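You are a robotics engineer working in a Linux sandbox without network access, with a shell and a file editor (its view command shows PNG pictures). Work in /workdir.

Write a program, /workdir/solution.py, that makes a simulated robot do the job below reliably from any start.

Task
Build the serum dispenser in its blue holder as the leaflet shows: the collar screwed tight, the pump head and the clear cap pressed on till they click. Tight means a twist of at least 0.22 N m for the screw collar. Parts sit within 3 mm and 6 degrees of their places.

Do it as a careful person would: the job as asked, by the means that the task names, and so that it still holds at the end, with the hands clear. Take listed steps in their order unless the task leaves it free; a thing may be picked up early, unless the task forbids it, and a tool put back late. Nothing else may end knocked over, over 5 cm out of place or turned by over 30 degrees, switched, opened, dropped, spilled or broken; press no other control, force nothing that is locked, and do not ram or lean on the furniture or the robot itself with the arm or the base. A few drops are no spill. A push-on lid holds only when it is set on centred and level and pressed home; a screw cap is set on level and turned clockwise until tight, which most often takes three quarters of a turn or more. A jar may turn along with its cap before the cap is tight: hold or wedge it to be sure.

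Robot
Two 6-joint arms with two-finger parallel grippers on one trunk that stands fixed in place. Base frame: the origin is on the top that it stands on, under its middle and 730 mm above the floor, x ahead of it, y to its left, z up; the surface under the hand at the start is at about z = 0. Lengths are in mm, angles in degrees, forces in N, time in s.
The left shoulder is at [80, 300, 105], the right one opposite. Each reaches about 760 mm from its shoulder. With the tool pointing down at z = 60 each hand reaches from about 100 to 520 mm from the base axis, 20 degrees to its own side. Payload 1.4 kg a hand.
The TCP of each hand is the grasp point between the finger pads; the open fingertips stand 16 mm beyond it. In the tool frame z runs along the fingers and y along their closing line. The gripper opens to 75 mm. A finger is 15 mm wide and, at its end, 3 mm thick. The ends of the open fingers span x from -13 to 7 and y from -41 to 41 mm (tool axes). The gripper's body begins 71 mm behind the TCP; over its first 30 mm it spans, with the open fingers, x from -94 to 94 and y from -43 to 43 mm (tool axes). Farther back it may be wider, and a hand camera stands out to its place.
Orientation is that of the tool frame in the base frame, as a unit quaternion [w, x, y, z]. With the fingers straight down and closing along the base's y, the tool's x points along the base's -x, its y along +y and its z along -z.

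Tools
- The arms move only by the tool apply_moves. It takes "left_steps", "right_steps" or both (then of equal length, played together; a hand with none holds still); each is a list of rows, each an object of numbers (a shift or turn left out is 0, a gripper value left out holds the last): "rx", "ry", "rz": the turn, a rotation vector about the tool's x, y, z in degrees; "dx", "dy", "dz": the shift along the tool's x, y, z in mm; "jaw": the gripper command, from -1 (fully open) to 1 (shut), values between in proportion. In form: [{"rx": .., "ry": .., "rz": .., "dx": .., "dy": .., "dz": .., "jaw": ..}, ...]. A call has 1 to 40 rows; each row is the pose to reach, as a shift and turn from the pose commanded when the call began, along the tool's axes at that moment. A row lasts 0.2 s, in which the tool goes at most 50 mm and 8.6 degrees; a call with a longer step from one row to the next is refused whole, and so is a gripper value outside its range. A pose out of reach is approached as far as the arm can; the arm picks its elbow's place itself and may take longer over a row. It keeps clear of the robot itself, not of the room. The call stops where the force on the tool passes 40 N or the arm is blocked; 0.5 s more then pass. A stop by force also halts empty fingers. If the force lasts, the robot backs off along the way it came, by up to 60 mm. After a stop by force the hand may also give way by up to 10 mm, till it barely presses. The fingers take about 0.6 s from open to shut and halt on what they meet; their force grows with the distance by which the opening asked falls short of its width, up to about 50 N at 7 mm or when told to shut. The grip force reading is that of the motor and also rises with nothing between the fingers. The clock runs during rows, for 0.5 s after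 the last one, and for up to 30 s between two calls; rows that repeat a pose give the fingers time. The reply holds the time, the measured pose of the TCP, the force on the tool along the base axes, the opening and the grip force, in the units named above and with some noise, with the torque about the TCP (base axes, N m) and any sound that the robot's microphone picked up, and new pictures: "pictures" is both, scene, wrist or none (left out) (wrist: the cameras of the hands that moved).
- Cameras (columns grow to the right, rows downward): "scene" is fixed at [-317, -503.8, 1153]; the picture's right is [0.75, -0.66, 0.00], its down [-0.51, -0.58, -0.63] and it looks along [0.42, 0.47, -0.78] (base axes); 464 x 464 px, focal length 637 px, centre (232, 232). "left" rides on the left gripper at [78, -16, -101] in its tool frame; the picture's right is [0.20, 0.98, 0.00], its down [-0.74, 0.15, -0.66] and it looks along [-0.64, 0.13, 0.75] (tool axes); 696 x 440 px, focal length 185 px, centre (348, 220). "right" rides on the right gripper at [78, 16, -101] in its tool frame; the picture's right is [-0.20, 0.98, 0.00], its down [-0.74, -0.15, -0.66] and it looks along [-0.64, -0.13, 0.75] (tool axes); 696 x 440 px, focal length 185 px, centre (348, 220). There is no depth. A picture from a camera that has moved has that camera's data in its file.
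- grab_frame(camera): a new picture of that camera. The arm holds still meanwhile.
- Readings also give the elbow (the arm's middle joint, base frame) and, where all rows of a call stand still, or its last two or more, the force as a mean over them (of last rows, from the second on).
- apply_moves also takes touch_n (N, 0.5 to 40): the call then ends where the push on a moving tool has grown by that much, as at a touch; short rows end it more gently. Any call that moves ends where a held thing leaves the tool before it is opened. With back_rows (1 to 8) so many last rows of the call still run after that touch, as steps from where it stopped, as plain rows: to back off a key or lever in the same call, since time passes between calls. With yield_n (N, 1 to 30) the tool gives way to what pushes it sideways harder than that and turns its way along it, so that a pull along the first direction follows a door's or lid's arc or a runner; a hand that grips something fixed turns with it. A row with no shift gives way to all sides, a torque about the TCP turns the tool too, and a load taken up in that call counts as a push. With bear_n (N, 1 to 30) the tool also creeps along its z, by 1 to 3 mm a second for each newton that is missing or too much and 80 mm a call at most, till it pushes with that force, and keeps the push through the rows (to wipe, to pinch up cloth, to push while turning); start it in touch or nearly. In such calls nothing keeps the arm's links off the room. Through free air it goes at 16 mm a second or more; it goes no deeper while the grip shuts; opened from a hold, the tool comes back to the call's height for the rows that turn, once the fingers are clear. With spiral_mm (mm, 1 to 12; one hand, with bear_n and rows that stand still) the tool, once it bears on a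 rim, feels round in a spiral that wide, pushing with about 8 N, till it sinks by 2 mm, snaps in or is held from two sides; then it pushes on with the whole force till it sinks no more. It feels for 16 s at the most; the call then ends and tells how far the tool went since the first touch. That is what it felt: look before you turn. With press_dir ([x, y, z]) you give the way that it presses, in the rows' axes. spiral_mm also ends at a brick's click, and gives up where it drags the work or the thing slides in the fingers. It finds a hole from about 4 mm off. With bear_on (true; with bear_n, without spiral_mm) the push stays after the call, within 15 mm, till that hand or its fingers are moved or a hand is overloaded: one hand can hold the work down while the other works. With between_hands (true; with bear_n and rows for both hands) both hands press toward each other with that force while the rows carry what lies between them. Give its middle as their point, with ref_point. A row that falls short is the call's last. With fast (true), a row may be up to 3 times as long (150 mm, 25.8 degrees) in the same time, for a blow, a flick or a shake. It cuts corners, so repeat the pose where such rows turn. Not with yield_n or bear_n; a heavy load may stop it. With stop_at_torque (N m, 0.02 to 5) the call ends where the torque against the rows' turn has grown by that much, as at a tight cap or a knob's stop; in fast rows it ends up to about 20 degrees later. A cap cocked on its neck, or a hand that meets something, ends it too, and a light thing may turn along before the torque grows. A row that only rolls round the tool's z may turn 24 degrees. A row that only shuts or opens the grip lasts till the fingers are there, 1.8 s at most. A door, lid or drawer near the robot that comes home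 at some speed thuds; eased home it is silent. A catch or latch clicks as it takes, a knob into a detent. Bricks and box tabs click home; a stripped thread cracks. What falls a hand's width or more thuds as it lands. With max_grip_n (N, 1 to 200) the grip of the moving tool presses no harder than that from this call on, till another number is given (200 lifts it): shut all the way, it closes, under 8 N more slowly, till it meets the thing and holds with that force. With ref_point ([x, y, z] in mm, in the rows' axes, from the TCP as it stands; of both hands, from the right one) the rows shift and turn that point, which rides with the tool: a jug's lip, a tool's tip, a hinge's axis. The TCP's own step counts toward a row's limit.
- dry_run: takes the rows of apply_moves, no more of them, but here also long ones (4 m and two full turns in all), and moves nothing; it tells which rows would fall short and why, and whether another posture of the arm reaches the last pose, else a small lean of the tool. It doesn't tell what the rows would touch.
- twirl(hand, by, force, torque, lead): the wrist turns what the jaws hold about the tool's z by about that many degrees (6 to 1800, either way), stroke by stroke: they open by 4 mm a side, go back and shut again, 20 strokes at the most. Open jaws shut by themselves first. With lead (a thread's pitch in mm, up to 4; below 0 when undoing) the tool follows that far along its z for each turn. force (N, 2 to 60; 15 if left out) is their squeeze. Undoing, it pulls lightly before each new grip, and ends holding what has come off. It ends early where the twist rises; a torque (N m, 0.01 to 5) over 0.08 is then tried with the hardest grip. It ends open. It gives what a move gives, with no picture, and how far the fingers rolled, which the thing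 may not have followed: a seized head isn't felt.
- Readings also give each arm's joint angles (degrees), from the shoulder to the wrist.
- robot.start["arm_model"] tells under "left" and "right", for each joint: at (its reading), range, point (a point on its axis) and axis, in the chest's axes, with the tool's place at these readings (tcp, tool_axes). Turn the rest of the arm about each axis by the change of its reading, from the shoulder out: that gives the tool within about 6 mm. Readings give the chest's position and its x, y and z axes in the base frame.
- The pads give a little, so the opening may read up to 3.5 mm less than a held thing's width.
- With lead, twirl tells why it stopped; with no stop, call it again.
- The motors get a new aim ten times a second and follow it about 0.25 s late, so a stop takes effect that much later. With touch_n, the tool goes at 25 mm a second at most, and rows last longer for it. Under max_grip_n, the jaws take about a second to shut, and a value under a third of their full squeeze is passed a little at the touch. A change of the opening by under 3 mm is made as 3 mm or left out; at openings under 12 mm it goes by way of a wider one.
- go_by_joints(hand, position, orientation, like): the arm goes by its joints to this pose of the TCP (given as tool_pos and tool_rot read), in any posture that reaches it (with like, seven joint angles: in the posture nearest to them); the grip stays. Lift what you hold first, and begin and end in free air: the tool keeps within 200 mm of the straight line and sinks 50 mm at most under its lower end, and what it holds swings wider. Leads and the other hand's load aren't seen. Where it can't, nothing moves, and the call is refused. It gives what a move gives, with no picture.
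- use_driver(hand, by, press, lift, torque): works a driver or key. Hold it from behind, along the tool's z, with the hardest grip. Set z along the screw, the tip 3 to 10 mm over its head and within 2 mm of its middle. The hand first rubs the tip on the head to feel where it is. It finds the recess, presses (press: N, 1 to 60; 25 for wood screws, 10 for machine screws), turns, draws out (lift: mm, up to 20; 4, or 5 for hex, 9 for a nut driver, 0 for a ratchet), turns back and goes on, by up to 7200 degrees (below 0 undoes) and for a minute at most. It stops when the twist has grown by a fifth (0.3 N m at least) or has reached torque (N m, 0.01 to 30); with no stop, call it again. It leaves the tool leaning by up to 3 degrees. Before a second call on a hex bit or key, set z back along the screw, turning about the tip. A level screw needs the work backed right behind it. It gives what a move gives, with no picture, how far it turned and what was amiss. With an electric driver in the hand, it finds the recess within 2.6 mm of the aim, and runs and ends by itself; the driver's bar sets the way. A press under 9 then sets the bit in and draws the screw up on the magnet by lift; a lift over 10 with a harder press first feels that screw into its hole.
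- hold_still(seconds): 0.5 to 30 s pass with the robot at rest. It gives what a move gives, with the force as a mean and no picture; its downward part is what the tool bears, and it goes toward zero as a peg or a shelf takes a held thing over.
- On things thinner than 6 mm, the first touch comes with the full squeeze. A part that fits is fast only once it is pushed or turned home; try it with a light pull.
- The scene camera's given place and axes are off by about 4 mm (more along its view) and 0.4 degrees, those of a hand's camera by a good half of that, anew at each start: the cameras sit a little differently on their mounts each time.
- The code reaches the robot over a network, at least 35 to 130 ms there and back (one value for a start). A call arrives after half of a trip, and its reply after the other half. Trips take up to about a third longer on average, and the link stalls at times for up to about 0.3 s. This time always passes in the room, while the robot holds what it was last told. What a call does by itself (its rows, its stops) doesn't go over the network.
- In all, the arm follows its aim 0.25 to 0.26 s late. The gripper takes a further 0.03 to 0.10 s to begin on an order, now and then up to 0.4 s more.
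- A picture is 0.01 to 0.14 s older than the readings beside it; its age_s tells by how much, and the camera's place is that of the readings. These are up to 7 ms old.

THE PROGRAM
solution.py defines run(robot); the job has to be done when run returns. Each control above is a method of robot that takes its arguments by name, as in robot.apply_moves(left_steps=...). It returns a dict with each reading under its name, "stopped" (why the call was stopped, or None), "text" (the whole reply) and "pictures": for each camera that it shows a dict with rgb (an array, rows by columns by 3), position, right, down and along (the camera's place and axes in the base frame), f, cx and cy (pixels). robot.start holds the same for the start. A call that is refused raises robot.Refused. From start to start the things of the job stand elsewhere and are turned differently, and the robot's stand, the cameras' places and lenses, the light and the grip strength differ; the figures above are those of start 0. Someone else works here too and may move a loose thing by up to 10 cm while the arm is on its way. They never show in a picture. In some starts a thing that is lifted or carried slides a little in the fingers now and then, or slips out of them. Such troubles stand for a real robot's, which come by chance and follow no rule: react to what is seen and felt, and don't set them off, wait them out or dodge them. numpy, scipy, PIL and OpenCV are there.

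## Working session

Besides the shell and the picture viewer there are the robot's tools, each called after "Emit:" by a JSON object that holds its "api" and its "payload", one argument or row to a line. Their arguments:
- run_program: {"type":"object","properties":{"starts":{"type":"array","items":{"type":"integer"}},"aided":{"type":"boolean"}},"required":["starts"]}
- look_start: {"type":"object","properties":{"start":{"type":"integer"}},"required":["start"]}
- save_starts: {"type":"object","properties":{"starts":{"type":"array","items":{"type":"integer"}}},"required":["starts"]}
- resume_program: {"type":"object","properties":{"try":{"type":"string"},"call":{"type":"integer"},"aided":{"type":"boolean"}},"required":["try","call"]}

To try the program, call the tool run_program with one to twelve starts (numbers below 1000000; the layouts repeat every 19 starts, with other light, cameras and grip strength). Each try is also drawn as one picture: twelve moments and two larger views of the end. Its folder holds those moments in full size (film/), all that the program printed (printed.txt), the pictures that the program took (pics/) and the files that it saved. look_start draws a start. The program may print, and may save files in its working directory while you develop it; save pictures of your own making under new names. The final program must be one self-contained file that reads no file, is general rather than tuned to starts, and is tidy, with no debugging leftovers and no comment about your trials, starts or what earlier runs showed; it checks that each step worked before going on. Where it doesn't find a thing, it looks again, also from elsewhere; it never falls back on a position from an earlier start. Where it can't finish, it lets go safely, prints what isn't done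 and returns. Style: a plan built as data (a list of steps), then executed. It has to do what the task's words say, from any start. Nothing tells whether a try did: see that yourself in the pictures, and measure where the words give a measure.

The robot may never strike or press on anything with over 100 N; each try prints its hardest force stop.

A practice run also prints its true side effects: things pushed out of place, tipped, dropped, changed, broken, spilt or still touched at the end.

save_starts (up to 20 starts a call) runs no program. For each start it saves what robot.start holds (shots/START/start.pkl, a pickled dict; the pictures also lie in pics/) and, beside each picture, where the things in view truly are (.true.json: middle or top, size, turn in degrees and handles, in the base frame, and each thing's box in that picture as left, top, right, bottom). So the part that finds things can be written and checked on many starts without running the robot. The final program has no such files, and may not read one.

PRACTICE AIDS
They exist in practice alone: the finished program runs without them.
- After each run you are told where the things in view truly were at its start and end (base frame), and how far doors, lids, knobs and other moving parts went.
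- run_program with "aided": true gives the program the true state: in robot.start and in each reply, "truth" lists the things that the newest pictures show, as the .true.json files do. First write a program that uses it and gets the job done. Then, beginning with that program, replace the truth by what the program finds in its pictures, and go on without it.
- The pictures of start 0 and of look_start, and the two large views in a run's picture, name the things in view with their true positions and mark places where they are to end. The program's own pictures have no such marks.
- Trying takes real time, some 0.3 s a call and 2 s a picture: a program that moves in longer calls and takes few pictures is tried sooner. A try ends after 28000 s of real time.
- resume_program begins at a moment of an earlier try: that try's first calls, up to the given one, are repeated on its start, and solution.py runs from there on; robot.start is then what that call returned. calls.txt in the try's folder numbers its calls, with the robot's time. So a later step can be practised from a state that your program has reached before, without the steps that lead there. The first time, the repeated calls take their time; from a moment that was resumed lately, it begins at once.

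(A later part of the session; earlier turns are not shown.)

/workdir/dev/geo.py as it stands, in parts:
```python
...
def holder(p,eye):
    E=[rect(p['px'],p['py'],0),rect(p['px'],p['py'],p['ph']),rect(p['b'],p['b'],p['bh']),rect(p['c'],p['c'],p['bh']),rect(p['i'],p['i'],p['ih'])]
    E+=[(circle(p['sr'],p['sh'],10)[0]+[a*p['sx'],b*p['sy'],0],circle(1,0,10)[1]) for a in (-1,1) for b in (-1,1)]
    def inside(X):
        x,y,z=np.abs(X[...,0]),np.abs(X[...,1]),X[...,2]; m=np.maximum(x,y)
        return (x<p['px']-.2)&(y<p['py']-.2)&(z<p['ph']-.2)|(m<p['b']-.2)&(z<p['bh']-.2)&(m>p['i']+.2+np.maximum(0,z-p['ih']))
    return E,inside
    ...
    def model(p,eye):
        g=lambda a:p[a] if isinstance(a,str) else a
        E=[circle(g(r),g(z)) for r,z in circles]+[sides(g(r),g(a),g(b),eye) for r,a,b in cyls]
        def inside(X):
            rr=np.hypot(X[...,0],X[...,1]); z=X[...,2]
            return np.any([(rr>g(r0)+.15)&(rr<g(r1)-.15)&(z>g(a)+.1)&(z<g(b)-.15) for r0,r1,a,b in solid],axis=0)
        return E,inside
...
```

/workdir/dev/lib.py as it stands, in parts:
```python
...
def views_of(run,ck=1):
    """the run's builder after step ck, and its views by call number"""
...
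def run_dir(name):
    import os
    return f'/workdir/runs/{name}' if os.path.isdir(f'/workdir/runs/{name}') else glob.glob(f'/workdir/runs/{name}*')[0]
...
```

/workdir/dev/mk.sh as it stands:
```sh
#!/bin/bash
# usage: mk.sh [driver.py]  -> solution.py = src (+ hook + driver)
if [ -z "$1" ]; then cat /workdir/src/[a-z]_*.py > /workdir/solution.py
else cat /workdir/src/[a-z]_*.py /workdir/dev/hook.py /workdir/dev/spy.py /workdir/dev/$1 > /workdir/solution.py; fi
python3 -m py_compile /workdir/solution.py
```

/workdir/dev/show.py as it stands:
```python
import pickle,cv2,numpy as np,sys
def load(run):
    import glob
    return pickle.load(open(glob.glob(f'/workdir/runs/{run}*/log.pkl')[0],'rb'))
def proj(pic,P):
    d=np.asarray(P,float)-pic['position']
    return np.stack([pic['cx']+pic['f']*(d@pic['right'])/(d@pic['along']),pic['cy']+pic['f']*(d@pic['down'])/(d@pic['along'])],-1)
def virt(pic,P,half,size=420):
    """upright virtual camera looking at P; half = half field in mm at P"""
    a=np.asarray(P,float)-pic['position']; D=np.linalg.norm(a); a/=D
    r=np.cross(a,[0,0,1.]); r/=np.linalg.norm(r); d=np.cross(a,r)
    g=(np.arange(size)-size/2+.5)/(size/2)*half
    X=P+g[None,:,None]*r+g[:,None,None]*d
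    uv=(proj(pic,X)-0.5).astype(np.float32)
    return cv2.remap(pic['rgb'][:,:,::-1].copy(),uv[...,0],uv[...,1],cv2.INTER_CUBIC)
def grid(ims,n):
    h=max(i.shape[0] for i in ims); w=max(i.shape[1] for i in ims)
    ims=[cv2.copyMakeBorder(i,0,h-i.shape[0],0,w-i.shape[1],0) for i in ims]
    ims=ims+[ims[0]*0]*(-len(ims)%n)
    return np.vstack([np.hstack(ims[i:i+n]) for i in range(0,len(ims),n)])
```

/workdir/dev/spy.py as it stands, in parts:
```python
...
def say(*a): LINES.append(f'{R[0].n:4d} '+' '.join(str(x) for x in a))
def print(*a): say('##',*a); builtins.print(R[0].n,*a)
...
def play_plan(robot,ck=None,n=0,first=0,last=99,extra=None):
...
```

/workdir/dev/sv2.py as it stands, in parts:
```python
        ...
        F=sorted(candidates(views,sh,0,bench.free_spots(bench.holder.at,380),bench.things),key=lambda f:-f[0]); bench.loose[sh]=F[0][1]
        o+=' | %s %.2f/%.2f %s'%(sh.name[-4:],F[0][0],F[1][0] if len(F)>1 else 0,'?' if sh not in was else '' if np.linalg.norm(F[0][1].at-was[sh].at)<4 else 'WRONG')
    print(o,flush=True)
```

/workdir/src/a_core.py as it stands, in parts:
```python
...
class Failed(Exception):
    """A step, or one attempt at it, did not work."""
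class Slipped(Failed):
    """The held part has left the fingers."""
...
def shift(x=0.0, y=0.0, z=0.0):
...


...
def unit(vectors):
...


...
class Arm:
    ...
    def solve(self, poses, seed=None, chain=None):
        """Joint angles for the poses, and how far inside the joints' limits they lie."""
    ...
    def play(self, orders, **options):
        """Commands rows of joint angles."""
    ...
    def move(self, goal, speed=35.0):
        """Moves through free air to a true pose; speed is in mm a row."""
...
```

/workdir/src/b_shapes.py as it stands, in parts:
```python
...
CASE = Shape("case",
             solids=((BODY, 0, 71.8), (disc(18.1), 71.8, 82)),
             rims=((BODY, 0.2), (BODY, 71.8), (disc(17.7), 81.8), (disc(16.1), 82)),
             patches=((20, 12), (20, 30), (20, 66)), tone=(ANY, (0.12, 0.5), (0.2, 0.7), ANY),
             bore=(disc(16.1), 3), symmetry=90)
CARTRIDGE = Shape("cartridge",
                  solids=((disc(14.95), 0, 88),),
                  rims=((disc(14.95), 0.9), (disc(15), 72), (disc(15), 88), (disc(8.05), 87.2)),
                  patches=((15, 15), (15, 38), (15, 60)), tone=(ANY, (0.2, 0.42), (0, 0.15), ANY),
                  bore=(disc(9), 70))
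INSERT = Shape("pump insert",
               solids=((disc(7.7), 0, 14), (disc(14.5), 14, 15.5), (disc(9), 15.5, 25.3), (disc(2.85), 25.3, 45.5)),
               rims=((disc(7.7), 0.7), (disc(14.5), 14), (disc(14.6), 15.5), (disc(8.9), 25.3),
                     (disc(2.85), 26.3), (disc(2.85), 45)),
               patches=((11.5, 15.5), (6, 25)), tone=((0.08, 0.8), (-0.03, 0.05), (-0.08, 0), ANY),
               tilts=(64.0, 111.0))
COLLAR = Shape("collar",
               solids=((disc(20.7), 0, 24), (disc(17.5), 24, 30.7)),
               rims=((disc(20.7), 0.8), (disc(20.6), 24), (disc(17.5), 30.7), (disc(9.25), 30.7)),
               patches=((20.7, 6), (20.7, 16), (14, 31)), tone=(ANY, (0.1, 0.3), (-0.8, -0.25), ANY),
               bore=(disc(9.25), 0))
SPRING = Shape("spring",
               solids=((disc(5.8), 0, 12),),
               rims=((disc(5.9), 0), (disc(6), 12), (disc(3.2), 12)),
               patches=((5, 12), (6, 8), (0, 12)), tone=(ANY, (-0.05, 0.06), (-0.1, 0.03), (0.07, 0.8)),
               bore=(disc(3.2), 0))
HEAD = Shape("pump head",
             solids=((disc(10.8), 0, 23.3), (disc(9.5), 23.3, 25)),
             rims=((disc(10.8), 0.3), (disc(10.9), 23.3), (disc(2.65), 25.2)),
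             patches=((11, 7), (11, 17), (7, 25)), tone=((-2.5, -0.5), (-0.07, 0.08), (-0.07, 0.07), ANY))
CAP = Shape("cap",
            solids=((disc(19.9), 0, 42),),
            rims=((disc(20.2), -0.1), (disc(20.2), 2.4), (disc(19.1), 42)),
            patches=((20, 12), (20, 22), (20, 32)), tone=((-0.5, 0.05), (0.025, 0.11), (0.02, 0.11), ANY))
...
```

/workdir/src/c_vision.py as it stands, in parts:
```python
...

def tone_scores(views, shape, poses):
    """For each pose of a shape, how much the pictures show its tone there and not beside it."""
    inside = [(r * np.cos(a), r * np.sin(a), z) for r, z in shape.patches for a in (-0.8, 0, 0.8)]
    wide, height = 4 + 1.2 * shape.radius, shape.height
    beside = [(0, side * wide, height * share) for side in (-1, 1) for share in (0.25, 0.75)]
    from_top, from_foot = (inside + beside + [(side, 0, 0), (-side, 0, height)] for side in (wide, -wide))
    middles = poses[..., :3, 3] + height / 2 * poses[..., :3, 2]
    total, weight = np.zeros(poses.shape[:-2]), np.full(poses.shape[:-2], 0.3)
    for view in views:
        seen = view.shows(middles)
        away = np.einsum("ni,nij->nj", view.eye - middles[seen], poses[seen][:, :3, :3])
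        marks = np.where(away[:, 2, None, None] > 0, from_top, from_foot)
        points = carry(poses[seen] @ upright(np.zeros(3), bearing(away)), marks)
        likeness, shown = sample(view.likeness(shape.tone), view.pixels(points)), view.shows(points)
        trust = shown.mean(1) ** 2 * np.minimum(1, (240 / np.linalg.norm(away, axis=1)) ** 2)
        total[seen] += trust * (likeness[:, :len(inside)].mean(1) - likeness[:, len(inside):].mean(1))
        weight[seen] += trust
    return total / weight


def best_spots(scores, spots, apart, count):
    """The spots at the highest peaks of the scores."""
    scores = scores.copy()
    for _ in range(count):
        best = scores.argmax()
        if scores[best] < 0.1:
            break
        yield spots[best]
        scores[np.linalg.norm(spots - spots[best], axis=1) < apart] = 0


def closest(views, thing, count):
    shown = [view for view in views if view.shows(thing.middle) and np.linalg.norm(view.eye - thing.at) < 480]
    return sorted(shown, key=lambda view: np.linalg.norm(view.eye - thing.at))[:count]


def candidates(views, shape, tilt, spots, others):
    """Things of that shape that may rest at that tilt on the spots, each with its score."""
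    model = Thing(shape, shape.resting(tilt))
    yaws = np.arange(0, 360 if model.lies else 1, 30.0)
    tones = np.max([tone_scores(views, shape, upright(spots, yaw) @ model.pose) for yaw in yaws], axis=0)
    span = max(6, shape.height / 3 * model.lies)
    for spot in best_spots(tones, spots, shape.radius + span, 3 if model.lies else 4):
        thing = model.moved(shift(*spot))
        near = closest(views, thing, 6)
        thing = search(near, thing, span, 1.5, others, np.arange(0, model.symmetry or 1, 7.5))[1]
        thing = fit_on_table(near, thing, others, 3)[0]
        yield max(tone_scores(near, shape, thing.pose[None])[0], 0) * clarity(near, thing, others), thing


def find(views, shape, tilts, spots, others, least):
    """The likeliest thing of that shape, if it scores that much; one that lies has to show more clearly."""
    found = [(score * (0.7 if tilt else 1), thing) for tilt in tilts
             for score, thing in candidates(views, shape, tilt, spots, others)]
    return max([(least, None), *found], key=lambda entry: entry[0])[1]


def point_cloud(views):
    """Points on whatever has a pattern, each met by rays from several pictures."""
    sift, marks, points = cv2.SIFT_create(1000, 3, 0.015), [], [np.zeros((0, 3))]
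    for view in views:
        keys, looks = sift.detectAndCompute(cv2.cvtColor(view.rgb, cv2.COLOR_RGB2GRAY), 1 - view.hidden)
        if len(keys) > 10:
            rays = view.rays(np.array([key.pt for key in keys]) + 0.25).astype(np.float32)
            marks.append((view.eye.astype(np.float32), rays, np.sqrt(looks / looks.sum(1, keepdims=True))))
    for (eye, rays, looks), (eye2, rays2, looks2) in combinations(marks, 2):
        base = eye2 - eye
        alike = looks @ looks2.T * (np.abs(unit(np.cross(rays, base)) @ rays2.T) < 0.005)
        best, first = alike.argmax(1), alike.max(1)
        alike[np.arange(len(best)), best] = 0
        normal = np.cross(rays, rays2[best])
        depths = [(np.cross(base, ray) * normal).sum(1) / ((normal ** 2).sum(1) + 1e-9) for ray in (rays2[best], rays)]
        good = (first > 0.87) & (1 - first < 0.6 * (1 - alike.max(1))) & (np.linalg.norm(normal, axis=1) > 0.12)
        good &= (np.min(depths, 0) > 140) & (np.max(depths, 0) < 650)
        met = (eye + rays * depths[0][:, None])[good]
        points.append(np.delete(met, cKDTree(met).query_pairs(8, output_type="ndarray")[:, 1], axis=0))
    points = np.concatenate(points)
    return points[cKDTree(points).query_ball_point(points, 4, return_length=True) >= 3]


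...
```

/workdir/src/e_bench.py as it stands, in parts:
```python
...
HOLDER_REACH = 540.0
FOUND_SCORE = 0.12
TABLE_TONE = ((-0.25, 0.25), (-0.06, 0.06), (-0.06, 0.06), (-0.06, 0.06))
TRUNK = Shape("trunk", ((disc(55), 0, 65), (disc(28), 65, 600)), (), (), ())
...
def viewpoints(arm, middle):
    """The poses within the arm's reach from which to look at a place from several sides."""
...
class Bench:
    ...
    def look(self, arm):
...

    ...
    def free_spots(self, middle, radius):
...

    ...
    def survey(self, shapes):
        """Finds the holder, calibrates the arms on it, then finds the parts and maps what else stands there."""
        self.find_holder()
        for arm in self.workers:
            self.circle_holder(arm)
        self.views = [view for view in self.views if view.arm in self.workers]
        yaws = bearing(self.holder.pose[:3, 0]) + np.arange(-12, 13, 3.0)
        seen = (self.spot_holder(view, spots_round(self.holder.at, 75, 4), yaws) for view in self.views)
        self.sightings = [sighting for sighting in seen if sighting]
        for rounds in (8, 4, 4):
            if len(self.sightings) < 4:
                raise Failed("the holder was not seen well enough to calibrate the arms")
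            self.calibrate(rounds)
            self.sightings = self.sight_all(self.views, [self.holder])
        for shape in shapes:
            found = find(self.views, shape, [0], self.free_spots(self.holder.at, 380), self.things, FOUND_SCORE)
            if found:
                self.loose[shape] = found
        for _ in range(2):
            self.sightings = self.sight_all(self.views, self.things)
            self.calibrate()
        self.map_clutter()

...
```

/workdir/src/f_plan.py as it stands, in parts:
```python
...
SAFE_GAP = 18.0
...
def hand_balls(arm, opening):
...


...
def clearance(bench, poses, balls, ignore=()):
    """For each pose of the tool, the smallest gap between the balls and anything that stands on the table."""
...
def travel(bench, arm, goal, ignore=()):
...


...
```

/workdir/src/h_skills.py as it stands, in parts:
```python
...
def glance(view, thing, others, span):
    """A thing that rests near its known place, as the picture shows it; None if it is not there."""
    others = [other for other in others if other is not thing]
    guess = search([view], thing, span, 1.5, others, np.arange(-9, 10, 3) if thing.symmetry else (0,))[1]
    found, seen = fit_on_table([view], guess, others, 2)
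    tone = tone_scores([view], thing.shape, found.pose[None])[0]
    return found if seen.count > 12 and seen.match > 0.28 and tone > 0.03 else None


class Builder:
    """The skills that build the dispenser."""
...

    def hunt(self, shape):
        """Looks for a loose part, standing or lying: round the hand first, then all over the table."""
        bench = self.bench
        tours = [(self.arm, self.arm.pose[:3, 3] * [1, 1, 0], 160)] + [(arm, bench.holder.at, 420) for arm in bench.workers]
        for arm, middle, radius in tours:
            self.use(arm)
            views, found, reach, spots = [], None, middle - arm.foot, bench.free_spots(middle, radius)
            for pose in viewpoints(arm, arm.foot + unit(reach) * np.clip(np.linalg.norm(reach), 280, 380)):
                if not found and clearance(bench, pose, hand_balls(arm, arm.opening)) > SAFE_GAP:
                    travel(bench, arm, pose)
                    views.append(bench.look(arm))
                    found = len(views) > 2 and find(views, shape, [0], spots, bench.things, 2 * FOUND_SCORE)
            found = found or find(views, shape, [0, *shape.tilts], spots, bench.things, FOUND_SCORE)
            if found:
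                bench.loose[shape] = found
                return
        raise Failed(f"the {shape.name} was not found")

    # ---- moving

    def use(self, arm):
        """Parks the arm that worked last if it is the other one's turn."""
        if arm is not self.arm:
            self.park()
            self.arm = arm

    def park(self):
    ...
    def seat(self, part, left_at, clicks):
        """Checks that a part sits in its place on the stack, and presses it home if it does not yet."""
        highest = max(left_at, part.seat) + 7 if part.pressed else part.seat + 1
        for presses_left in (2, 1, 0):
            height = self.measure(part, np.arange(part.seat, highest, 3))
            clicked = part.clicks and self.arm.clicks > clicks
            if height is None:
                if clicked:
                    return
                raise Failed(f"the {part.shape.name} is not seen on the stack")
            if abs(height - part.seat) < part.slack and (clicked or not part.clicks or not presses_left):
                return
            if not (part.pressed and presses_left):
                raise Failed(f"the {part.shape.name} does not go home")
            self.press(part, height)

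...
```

View /workdir/dev/v.png

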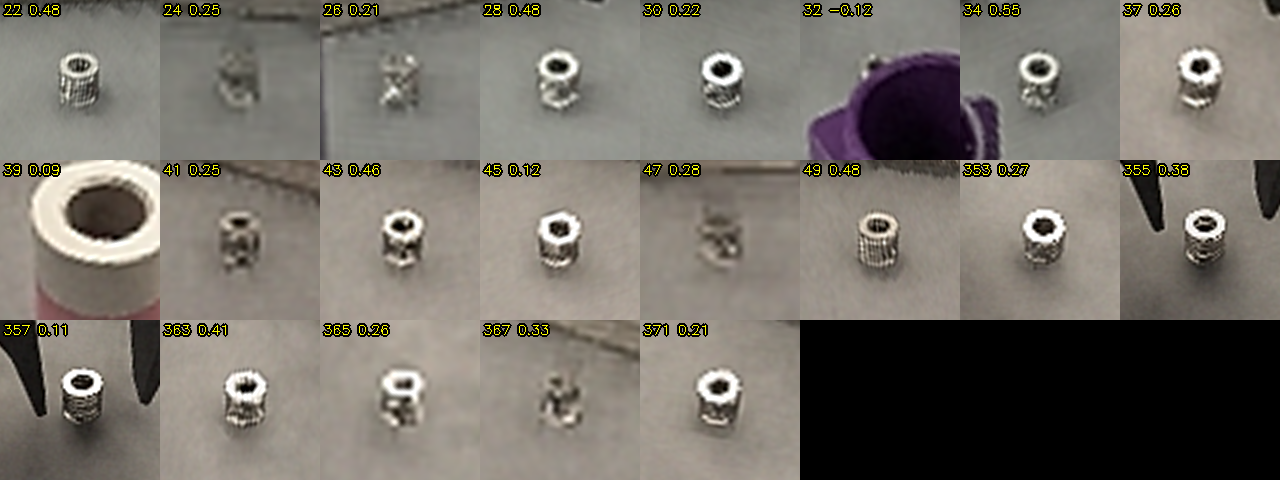

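```bash
cd /workdir/dev; cat > q2.py <<'E'
from lib import *
import inspect
src=open('/workdir/src/c_vision.py').read(); i=src.index('def tone_scores'); j=src.index('def best_spots'); base=src[i:j]
VAR={'base':base,'w15':base.replace('4 + 1.2 * shape.radius','max(4 + 1.2 * shape.radius, 15)'),'w19':base.replace('4 + 1.2 * shape.radius','max(4 + 1.2 * shape.radius, 19)')}
for run in sys.argv[1:]:
    b,V=views_of(run,1); bench=b.bench; n1=int(glob.glob(run_dir(run)+'/ck1_*')[0].split('_')[-1][:-4])
    views=[v for k,v in V.items() if k<=n1 and v.arm in bench.workers]; out=[]
    for sh in (SPRING,):
        t=bench.loose.pop(sh,None)
        if t is None: print(run,'no spring'); continue
        spots=bench.free_spots(bench.holder.at,380)
        for name,code in VAR.items():
            exec(code)
            F=list(candidates(views,sh,0,spots,bench.things))
            out.append('%s %.2f/%.2f'%(name,max([0]+[s for s,x in F if np.linalg.norm(x.at-t.at)<6]),max([0]+[s for s,x in F if np.linalg.norm(x.at-t.at)>=6])))
    print(run,*out,flush=True)
E
export OMP_NUM_THREADS=1 OPENBLAS_NUM_THREADS=1; ls ../runs | grep -E '^030' > l1.txt; ls ../runs | grep -E '^031' > l2.txt; (python3 q2.py $(cat l1.txt) > a.txt 2>&1 &) ; python3 q2.py $(cat l2.txt) > b.txt 2>&1; sleep 5; cat a.txt b.txt
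```

```text
030_start10 base 0.23/0.03 w15 0.23/0.03 w19 0.23/0.03
030_start12 base 0.39/0.06 w15 0.39/0.06 w19 0.39/0.06
030_start13 no spring
030_start13
030_start14 base 0.25/0.05 w15 0.25/0.05 w19 0.25/0.05
030_start15 base 0.35/0.06 w15 0.35/0.06 w19 0.35/0.06
030_start16 base 0.37/0.08 w15 0.37/0.08 w19 0.37/0.08
030_start17 base 0.32/0.07 w15 0.32/0.07 w19 0.32/0.07
030_start18 base 0.38/0.05 w15 0.38/0.05 w19 0.38/0.05
030_start3 base 0.30/0.07 w15 0.30/0.07 w19 0.30/0.07
030_start6 base 0.32/0.05 w15 0.32/0.05 w19 0.32/0.05
030_start8 base 0.33/0.05 w15 0.33/0.05 w19 0.33/0.05
030_start9 base 0.20/0.06 w15 0.20/0.06 w19 0.20/0.06
031_start11 base 0.31/0.12 w15 0.31/0.12 w19 0.31/0.12
031_start12 base 0.41/0.07 w15 0.41/0.07 w19 0.41/0.07
031_start15 base 0.34/0.06 w15 0.34/0.06 w19 0.34/0.06
031_start19 base 0.26/0.09 w15 0.26/0.09 w19 0.26/0.09
031_start20 base 0.21/0.06 w15 0.21/0.06 w19 0.21/0.06
031_start21 base 0.21/0.04 w15 0.21/0.04 w19 0.21/0.04
031_start22 base 0.39/0.08 w15 0.39/0.08 w19 0.39/0.08
031_start23 base 0.23/0.03 w15 0.23/0.03 w19 0.23/0.03
031_start24 base 0.32/0.04 w15 0.32/0.04 w19 0.32/0.04
031_start4 base 0.26/0.03 w15 0.26/0.03 w19 0.26/0.03
031_start5 base 0.35/0.06 w15 0.35/0.06 w19 0.35/0.06
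031_start6 base 0.30/0.07 w15 0.30/0.07 w19 0.30/0.07
```

```bash
cd /workdir/dev; sed -i 's/^import inspect/import lib/; s/exec(code)/exec(code,lib.__dict__)/' q2.py; export OMP_NUM_THREADS=1 OPENBLAS_NUM_THREADS=1; (python3 q2.py $(cat l1.txt) > a.txt 2>&1 &) ; python3 q2.py $(cat l2.txt) > b.txt 2>&1; sleep 5; cat a.txt b.txt; grep -n -E "spring" ../runs/030_start13/spy.txt | head -8 | cut -c1-200
```

```text
030_start10 base 0.23/0.03 w15 0.28/0.04 w19 0.28/0.02
030_start12 base 0.39/0.06 w15 0.42/0.08 w19 0.42/0.04
030_start13 no spring
030_start13
030_start14 base 0.25/0.05 w15 0.28/0.06 w19 0.28/0.05
030_start15 base 0.35/0.06 w15 0.39/0.07 w19 0.39/0.07
030_start16 base 0.37/0.08 w15 0.40/0.09 w19 0.40/0.10
030_start17 base 0.32/0.07 w15 0.34/0.07 w19 0.34/0.02
030_start18 base 0.38/0.05 w15 0.43/0.07 w19 0.44/0.06
030_start3 base 0.30/0.07 w15 0.32/0.09 w19 0.33/0.02
030_start6 base 0.32/0.05 w15 0.33/0.01 w19 0.34/0.01
030_start8 base 0.33/0.05 w15 0.36/0.06 w19 0.36/0.06
030_start9 base 0.20/0.06 w15 0.21/0.06 w19 0.22/0.07
031_start11 base 0.31/0.12 w15 0.32/0.04 w19 0.32/0.05
031_start12 base 0.41/0.07 w15 0.44/0.08 w19 0.44/0.03
031_start15 base 0.34/0.06 w15 0.39/0.06 w19 0.39/0.07
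031_start19 base 0.26/0.09 w15 0.28/0.11 w19 0.27/0.12
031_start20 base 0.21/0.06 w15 0.26/0.02 w19 0.27/0.02
031_start21 base 0.21/0.04 w15 0.00/0.02 w19 0.00/0.03
031_start22 base 0.39/0.08 w15 0.42/0.04 w19 0.43/0.04
031_start23 base 0.23/0.03 w15 0.26/0.05 w19 0.26/0.03
031_start24 base 0.32/0.04 w15 0.35/0.05 w19 0.36/0.05
031_start4 base 0.26/0.03 w15 0.28/0.02 w19 0.29/0.03
031_start5 base 0.35/0.06 w15 0.37/0.06 w19 0.37/0.06
031_start6 base 0.30/0.07 w15 0.32/0.01 w19 0.32/0.01
114: 330 ===== 6 set the spring over the pump's stem
115: 341 hunt spring [280.5 267.    0. ] was None
117: 345 glance spring [ 0.1 -0.7] m0.90/43 tone 0.36 tip z 64.7 w 28.8
118: 347 glance spring [ 0.2 -0.5] m0.81/43 tone 0.48 tip z 21.2 w 28.8
119: 349 glance spring [1.5 0.7] m0.51/43 tone 0.39 tip z 11.4 w 28.8
122: 360       TRUE return spring [249. 101. 145.   0.] (was [278. 272.   6.   0.] ) est [248.3  96.3 144.7]
129: 367       TRUE return spring [250. 100. 148.   0.] (was [249. 101. 146.   0.] ) est [249.   94.8 147.4]
132: 369       TRUE return spring [249. 100. 145.   0.] (was [250. 100. 148.   0.] ) est [248.4  95.9 144.8]
```

```bash
cd /workdir/dev; cat > q2.py <<'E'
from lib import *
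import lib
base=open('/workdir/src/c_vision.py').read(); base=base[base.index('def tone_scores'):base.index('def point_cloud')]
base=base.replace('4 + 1.2 * shape.radius','max(4 + 1.2 * shape.radius, 15)').replace('3 if model.lies else 4','3 if model.lies else 8')
dep=base.replace('key=lambda view: np.linalg.norm(view.eye - thing.at))','key=lambda view: (thing.at - view.eye) @ view.camera[:3, 2])')
VAR={'w15':base,'dep':dep,'dep4':dep.replace('closest(views, thing, 6)','closest(views, thing, 4)')}
TR={'030_start13':(280.5,267,0)}
for run in sys.argv[1:]:
    b,V=views_of(run,1); bench=b.bench; n1=int(glob.glob(run_dir(run)+'/ck1_*')[0].split('_')[-1][:-4])
    views=[v for k,v in V.items() if k<=n1 and v.arm in bench.workers]; out=[]
    for sh in (SPRING,CAP,INSERT):
        t=bench.loose.pop(sh,None)
        at=t.at if t else TR[run]
        spots=bench.free_spots(bench.holder.at,380); out.append(sh.name)
        for name,code in VAR.items():
            exec(code,lib.__dict__)
            F=list(lib.candidates(views,sh,0,spots,bench.things))
            out.append('%.2f/%.2f'%(max([0]+[s for s,x in F if np.linalg.norm(x.at-at)<6]),max([0]+[s for s,x in F if np.linalg.norm(x.at-at)>=6])))
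        if t: bench.loose[sh]=t
    print(run,*out,flush=True)
E
export OMP_NUM_THREADS=1 OPENBLAS_NUM_THREADS=1; (python3 q2.py $(cat l1.txt) > a.txt 2>&1 &) ; timeout 570 python3 q2.py $(cat l2.txt) > b.txt 2>&1; sleep 5; cat a.txt b.txt
```

```text
030_start10 spring 0.28/0.04 0.31/0.05 0.29/0.04 cap 0.32/0.00 0.34/0.00 0.28/0.00 pump insert 0.31/0.02 0.42/0.02 0.47/0.05
030_start12 spring 0.42/0.08 0.43/0.09 0.40/0.08 cap 0.20/0.00 0.21/0.00 0.21/0.02 pump insert 0.43/0.10 0.51/0.10 0.57/0.04
030_start13 spring 0.00/0.08 0.00/0.08 0.00/0.07 cap 0.33/0.01 0.34/0.00 0.31/0.01 pump insert 0.42/0.07 0.42/0.06 0.38/0.06
030_start14 spring 0.28/0.06 0.27/0.08 0.24/0.10 cap 0.41/0.01 0.41/0.01 0.38/0.02 pump insert 0.41/0.08 0.45/0.10 0.40/0.07
030_start15 spring 0.39/0.07 0.40/0.10 0.38/0.08 cap 0.21/0.00 0.21/0.00 0.20/0.00 pump insert 0.56/0.08 0.62/0.08 0.62/0.09
030_start16 spring 0.40/0.09 0.37/0.10 0.36/0.09 cap 0.33/0.01 0.35/0.01 0.38/0.01 pump insert 0.48/0.08 0.49/0.07 0.52/0.07
030_start17 spring 0.34/0.08 0.31/0.08 0.37/0.07 cap 0.35/0.00 0.36/0.00 0.28/0.01 pump insert 0.42/0.06 0.38/0.06 0.43/0.06
030_start18 spring 0.43/0.07 0.45/0.07 0.41/0.07 cap 0.47/0.01 0.47/0.01 0.44/0.00 pump insert 0.56/0.09 0.56/0.09 0.56/0.09
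030_start3 spring 0.32/0.09 0.35/0.09 0.32/0.08 cap 0.31/0.02 0.30/0.01 0.25/0.01 pump insert 0.29/0.07 0.35/0.07 0.35/0.07
030_start6 spring 0.33/0.06 0.34/0.08 0.34/0.09 cap 0.34/0.00 0.28/0.00 0.31/0.00 pump insert 0.62/0.05 0.59/0.04 0.61/0.04
030_start8 spring 0.36/0.06 0.46/0.06 0.43/0.04 cap 0.26/0.01 0.28/0.02 0.18/0.01 pump insert 0.39/0.09 0.44/0.09 0.42/0.09
030_start9 spring 0.21/0.06 0.21/0.10 0.23/0.10 cap 0.26/0.00 0.27/0.00 0.24/0.01 pump insert 0.47/0.07 0.49/0.06 0.50/0.06
031_start11 spring 0.32/0.11 0.32/0.11 0.35/0.11 cap 0.55/0.01 0.54/0.01 0.53/0.01 pump insert 0.46/0.06 0.43/0.06 0.41/0.06
031_start12 spring 0.44/0.08 0.46/0.10 0.43/0.10 cap 0.25/0.01 0.25/0.00 0.26/0.00 pump insert 0.42/0.09 0.52/0.09 0.58/0.04
031_start15 spring 0.39/0.06 0.40/0.08 0.37/0.07 cap 0.21/0.00 0.21/0.01 0.19/0.01 pump insert 0.55/0.10 0.61/0.09 0.62/0.10
031_start19 spring 0.28/0.16 0.33/0.12 0.25/0.16 cap 0.46/0.01 0.43/0.01 0.42/0.01 pump insert 0.32/0.03 0.42/0.03 0.46/0.04
031_start20 spring 0.26/0.07 0.32/0.08 0.29/0.07 cap 0.23/0.01 0.27/0.01 0.27/0.02 pump insert 0.58/0.08 0.58/0.09 0.53/0.08
031_start21 spring 0.23/0.05 0.24/0.07 0.21/0.06 cap 0.29/0.00 0.33/0.00 0.27/0.00 pump insert 0.40/0.08 0.41/0.09 0.43/0.09
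031_start22 spring 0.42/0.05 0.45/0.07 0.47/0.05 cap 0.31/0.02 0.28/0.02 0.22/0.01 pump insert 0.41/0.07 0.40/0.09 0.40/0.10
031_start23 spring 0.26/0.08 0.23/0.08 0.27/0.08 cap 0.13/0.01 0.28/0.01 0.22/0.01 pump insert 0.39/0.08 0.46/0.08 0.58/0.08
031_start24 spring 0.35/0.05 0.39/0.07 0.42/0.07 cap 0.24/0.00 0.23/0.01 0.18/0.00 pump insert 0.49/0.05 0.54/0.05 0.54/0.05
031_start4 spring 0.28/0.04 0.24/0.07 0.30/0.06 cap 0.18/0.00 0.35/0.00 0.29/0.00 pump insert 0.40/0.05 0.47/0.05 0.61/0.05
031_start5 spring 0.37/0.06 0.42/0.08 0.46/0.08 cap 0.31/0.00 0.31/0.01 0.24/0.00 pump insert 0.53/0.06 0.57/0.06 0.57/0.05
```

```bash
cd /workdir; cp -r src dev/src_bak3; python3 - <<'E'
def sub(p,a,b):
    s=open(p).read(); assert s.count(a)==1,(p,a,s.count(a)); open(p,'w').write(s.replace(a,b))
v='src/c_vision.py'; h='src/h_skills.py'; e='src/e_bench.py'
sub(v,'4 + 1.2 * shape.radius,','max(4 + 1.2 * shape.radius, 15),')
sub(v,'3 if model.lies else 4','3 if model.lies else 8')
sub(v,'''def closest(views, thing, count):
''','''def sharpest(views, thing, count):
    """The views in which a thing looks largest."""
''')
sub(v,'key=lambda view: np.linalg.norm(view.eye - thing.at))','key=lambda view: (thing.at - view.eye) @ view.camera[:3, 2])')
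sub(v,'near = closest(','near = sharpest(')
sub(v,'''def find(views, shape, tilts, spots, others, least):
    """The likeliest thing of that shape, if it scores that much; one that lies has to show more clearly."""
''','''def find(views, shape, tilts, spots, others):
    """The score of the likeliest thing of that shape, and that thing; one that lies has to show more clearly."""
''')
sub(v,'return max([(least, None), *found], key=lambda entry: entry[0])[1]','return max(found, key=lambda entry: entry[0], default=(0.0, None))')
sub(e,'FOUND_SCORE = 0.12\n','SURE_SCORE, LEAST_SCORE = 0.17, 0.1\n')
sub(e,'''            found = find(self.views, shape, [0], self.free_spots(self.holder.at, 380), self.things, FOUND_SCORE)
            if found:
''','''            score, found = find(self.views, shape, [0], self.free_spots(self.holder.at, 380), self.things)
            if score > SURE_SCORE:
''')
s=open(h).read(); i=s.index('    def hunt('); j=s.index('    # ---- moving')
s=s[:i]+'''    def hunt(self, shape):
        """Looks for a loose part, standing or lying: round the hand first, then all over the table."""
        bench, best, found = self.bench, LEAST_SCORE, None
        tours = [(self.arm, self.arm.pose[:3, 3] * [1, 1, 0], 160)]
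        tours += [(arm, bench.holder.at, 420) for arm in bench.workers]
        for arm, middle, radius in tours:
            self.use(arm)
            views, reach = [], middle - arm.foot
            for pose in viewpoints(arm, arm.foot + unit(reach) * np.clip(np.linalg.norm(reach), 280, 380)):
                if clearance(bench, pose, hand_balls(arm, arm.opening)) > SAFE_GAP:
                    travel(bench, arm, pose)
                    views.append(bench.look(arm))
            score, thing = find(views, shape, [0, *shape.tilts], bench.free_spots(middle, radius), bench.things)
            if score > best:
                best, found = score, thing
            if best > SURE_SCORE:
                break
        if not found:
            raise Failed(f"the {shape.name} was not found")
        bench.loose[shape] = found

'''+s[j:]
open(h,'w').write(s)
sub(h,'seen.count > 12 and seen.match > 0.28 and tone > 0.03 else','seen.count > 12 and seen.match + max(tone, 0) > 0.5 else')
sub(h,'''            if height is None:
                if clicked:
                    return
                raise''','''            if clicked and (height is None or not presses_left):
                return
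            if height is None:
                raise''')
E
cat > dev/w4.py <<'E'
# practice of the recovery: every part is let fall once just after it is lifted
DROPPED=set(); RNG=np.random.default_rng()
_put=Builder.put
def put(b,part):
    if part.shape in WHICH and part.shape not in DROPPED:
        DROPPED.add(part.shape); arm=b.arm; h=RNG.uniform(15,70)
        arm.move(shift(z=h)@arm.pose,12); say('DROP',part.shape.name,round(h))
        arm.opening=min(part.width+6,75); arm.held=None
        o=arm.solve(shift(*RNG.normal(0,8,2),20)@arm.pose,arm.q)[0]
        arm.play(arm.order+(o-arm.order)*np.array([0,.3,.7,1,1])[:,None])
        raise Slipped('test drop')
    return _put(b,part)
Builder.put=put
WHICH=(CASE,CARTRIDGE,INSERT,COLLAR,SPRING,HEAD,CAP)
def run(robot): play_plan(robot)
E
dev/mk.sh w4.py
```

```text
(no output)
```

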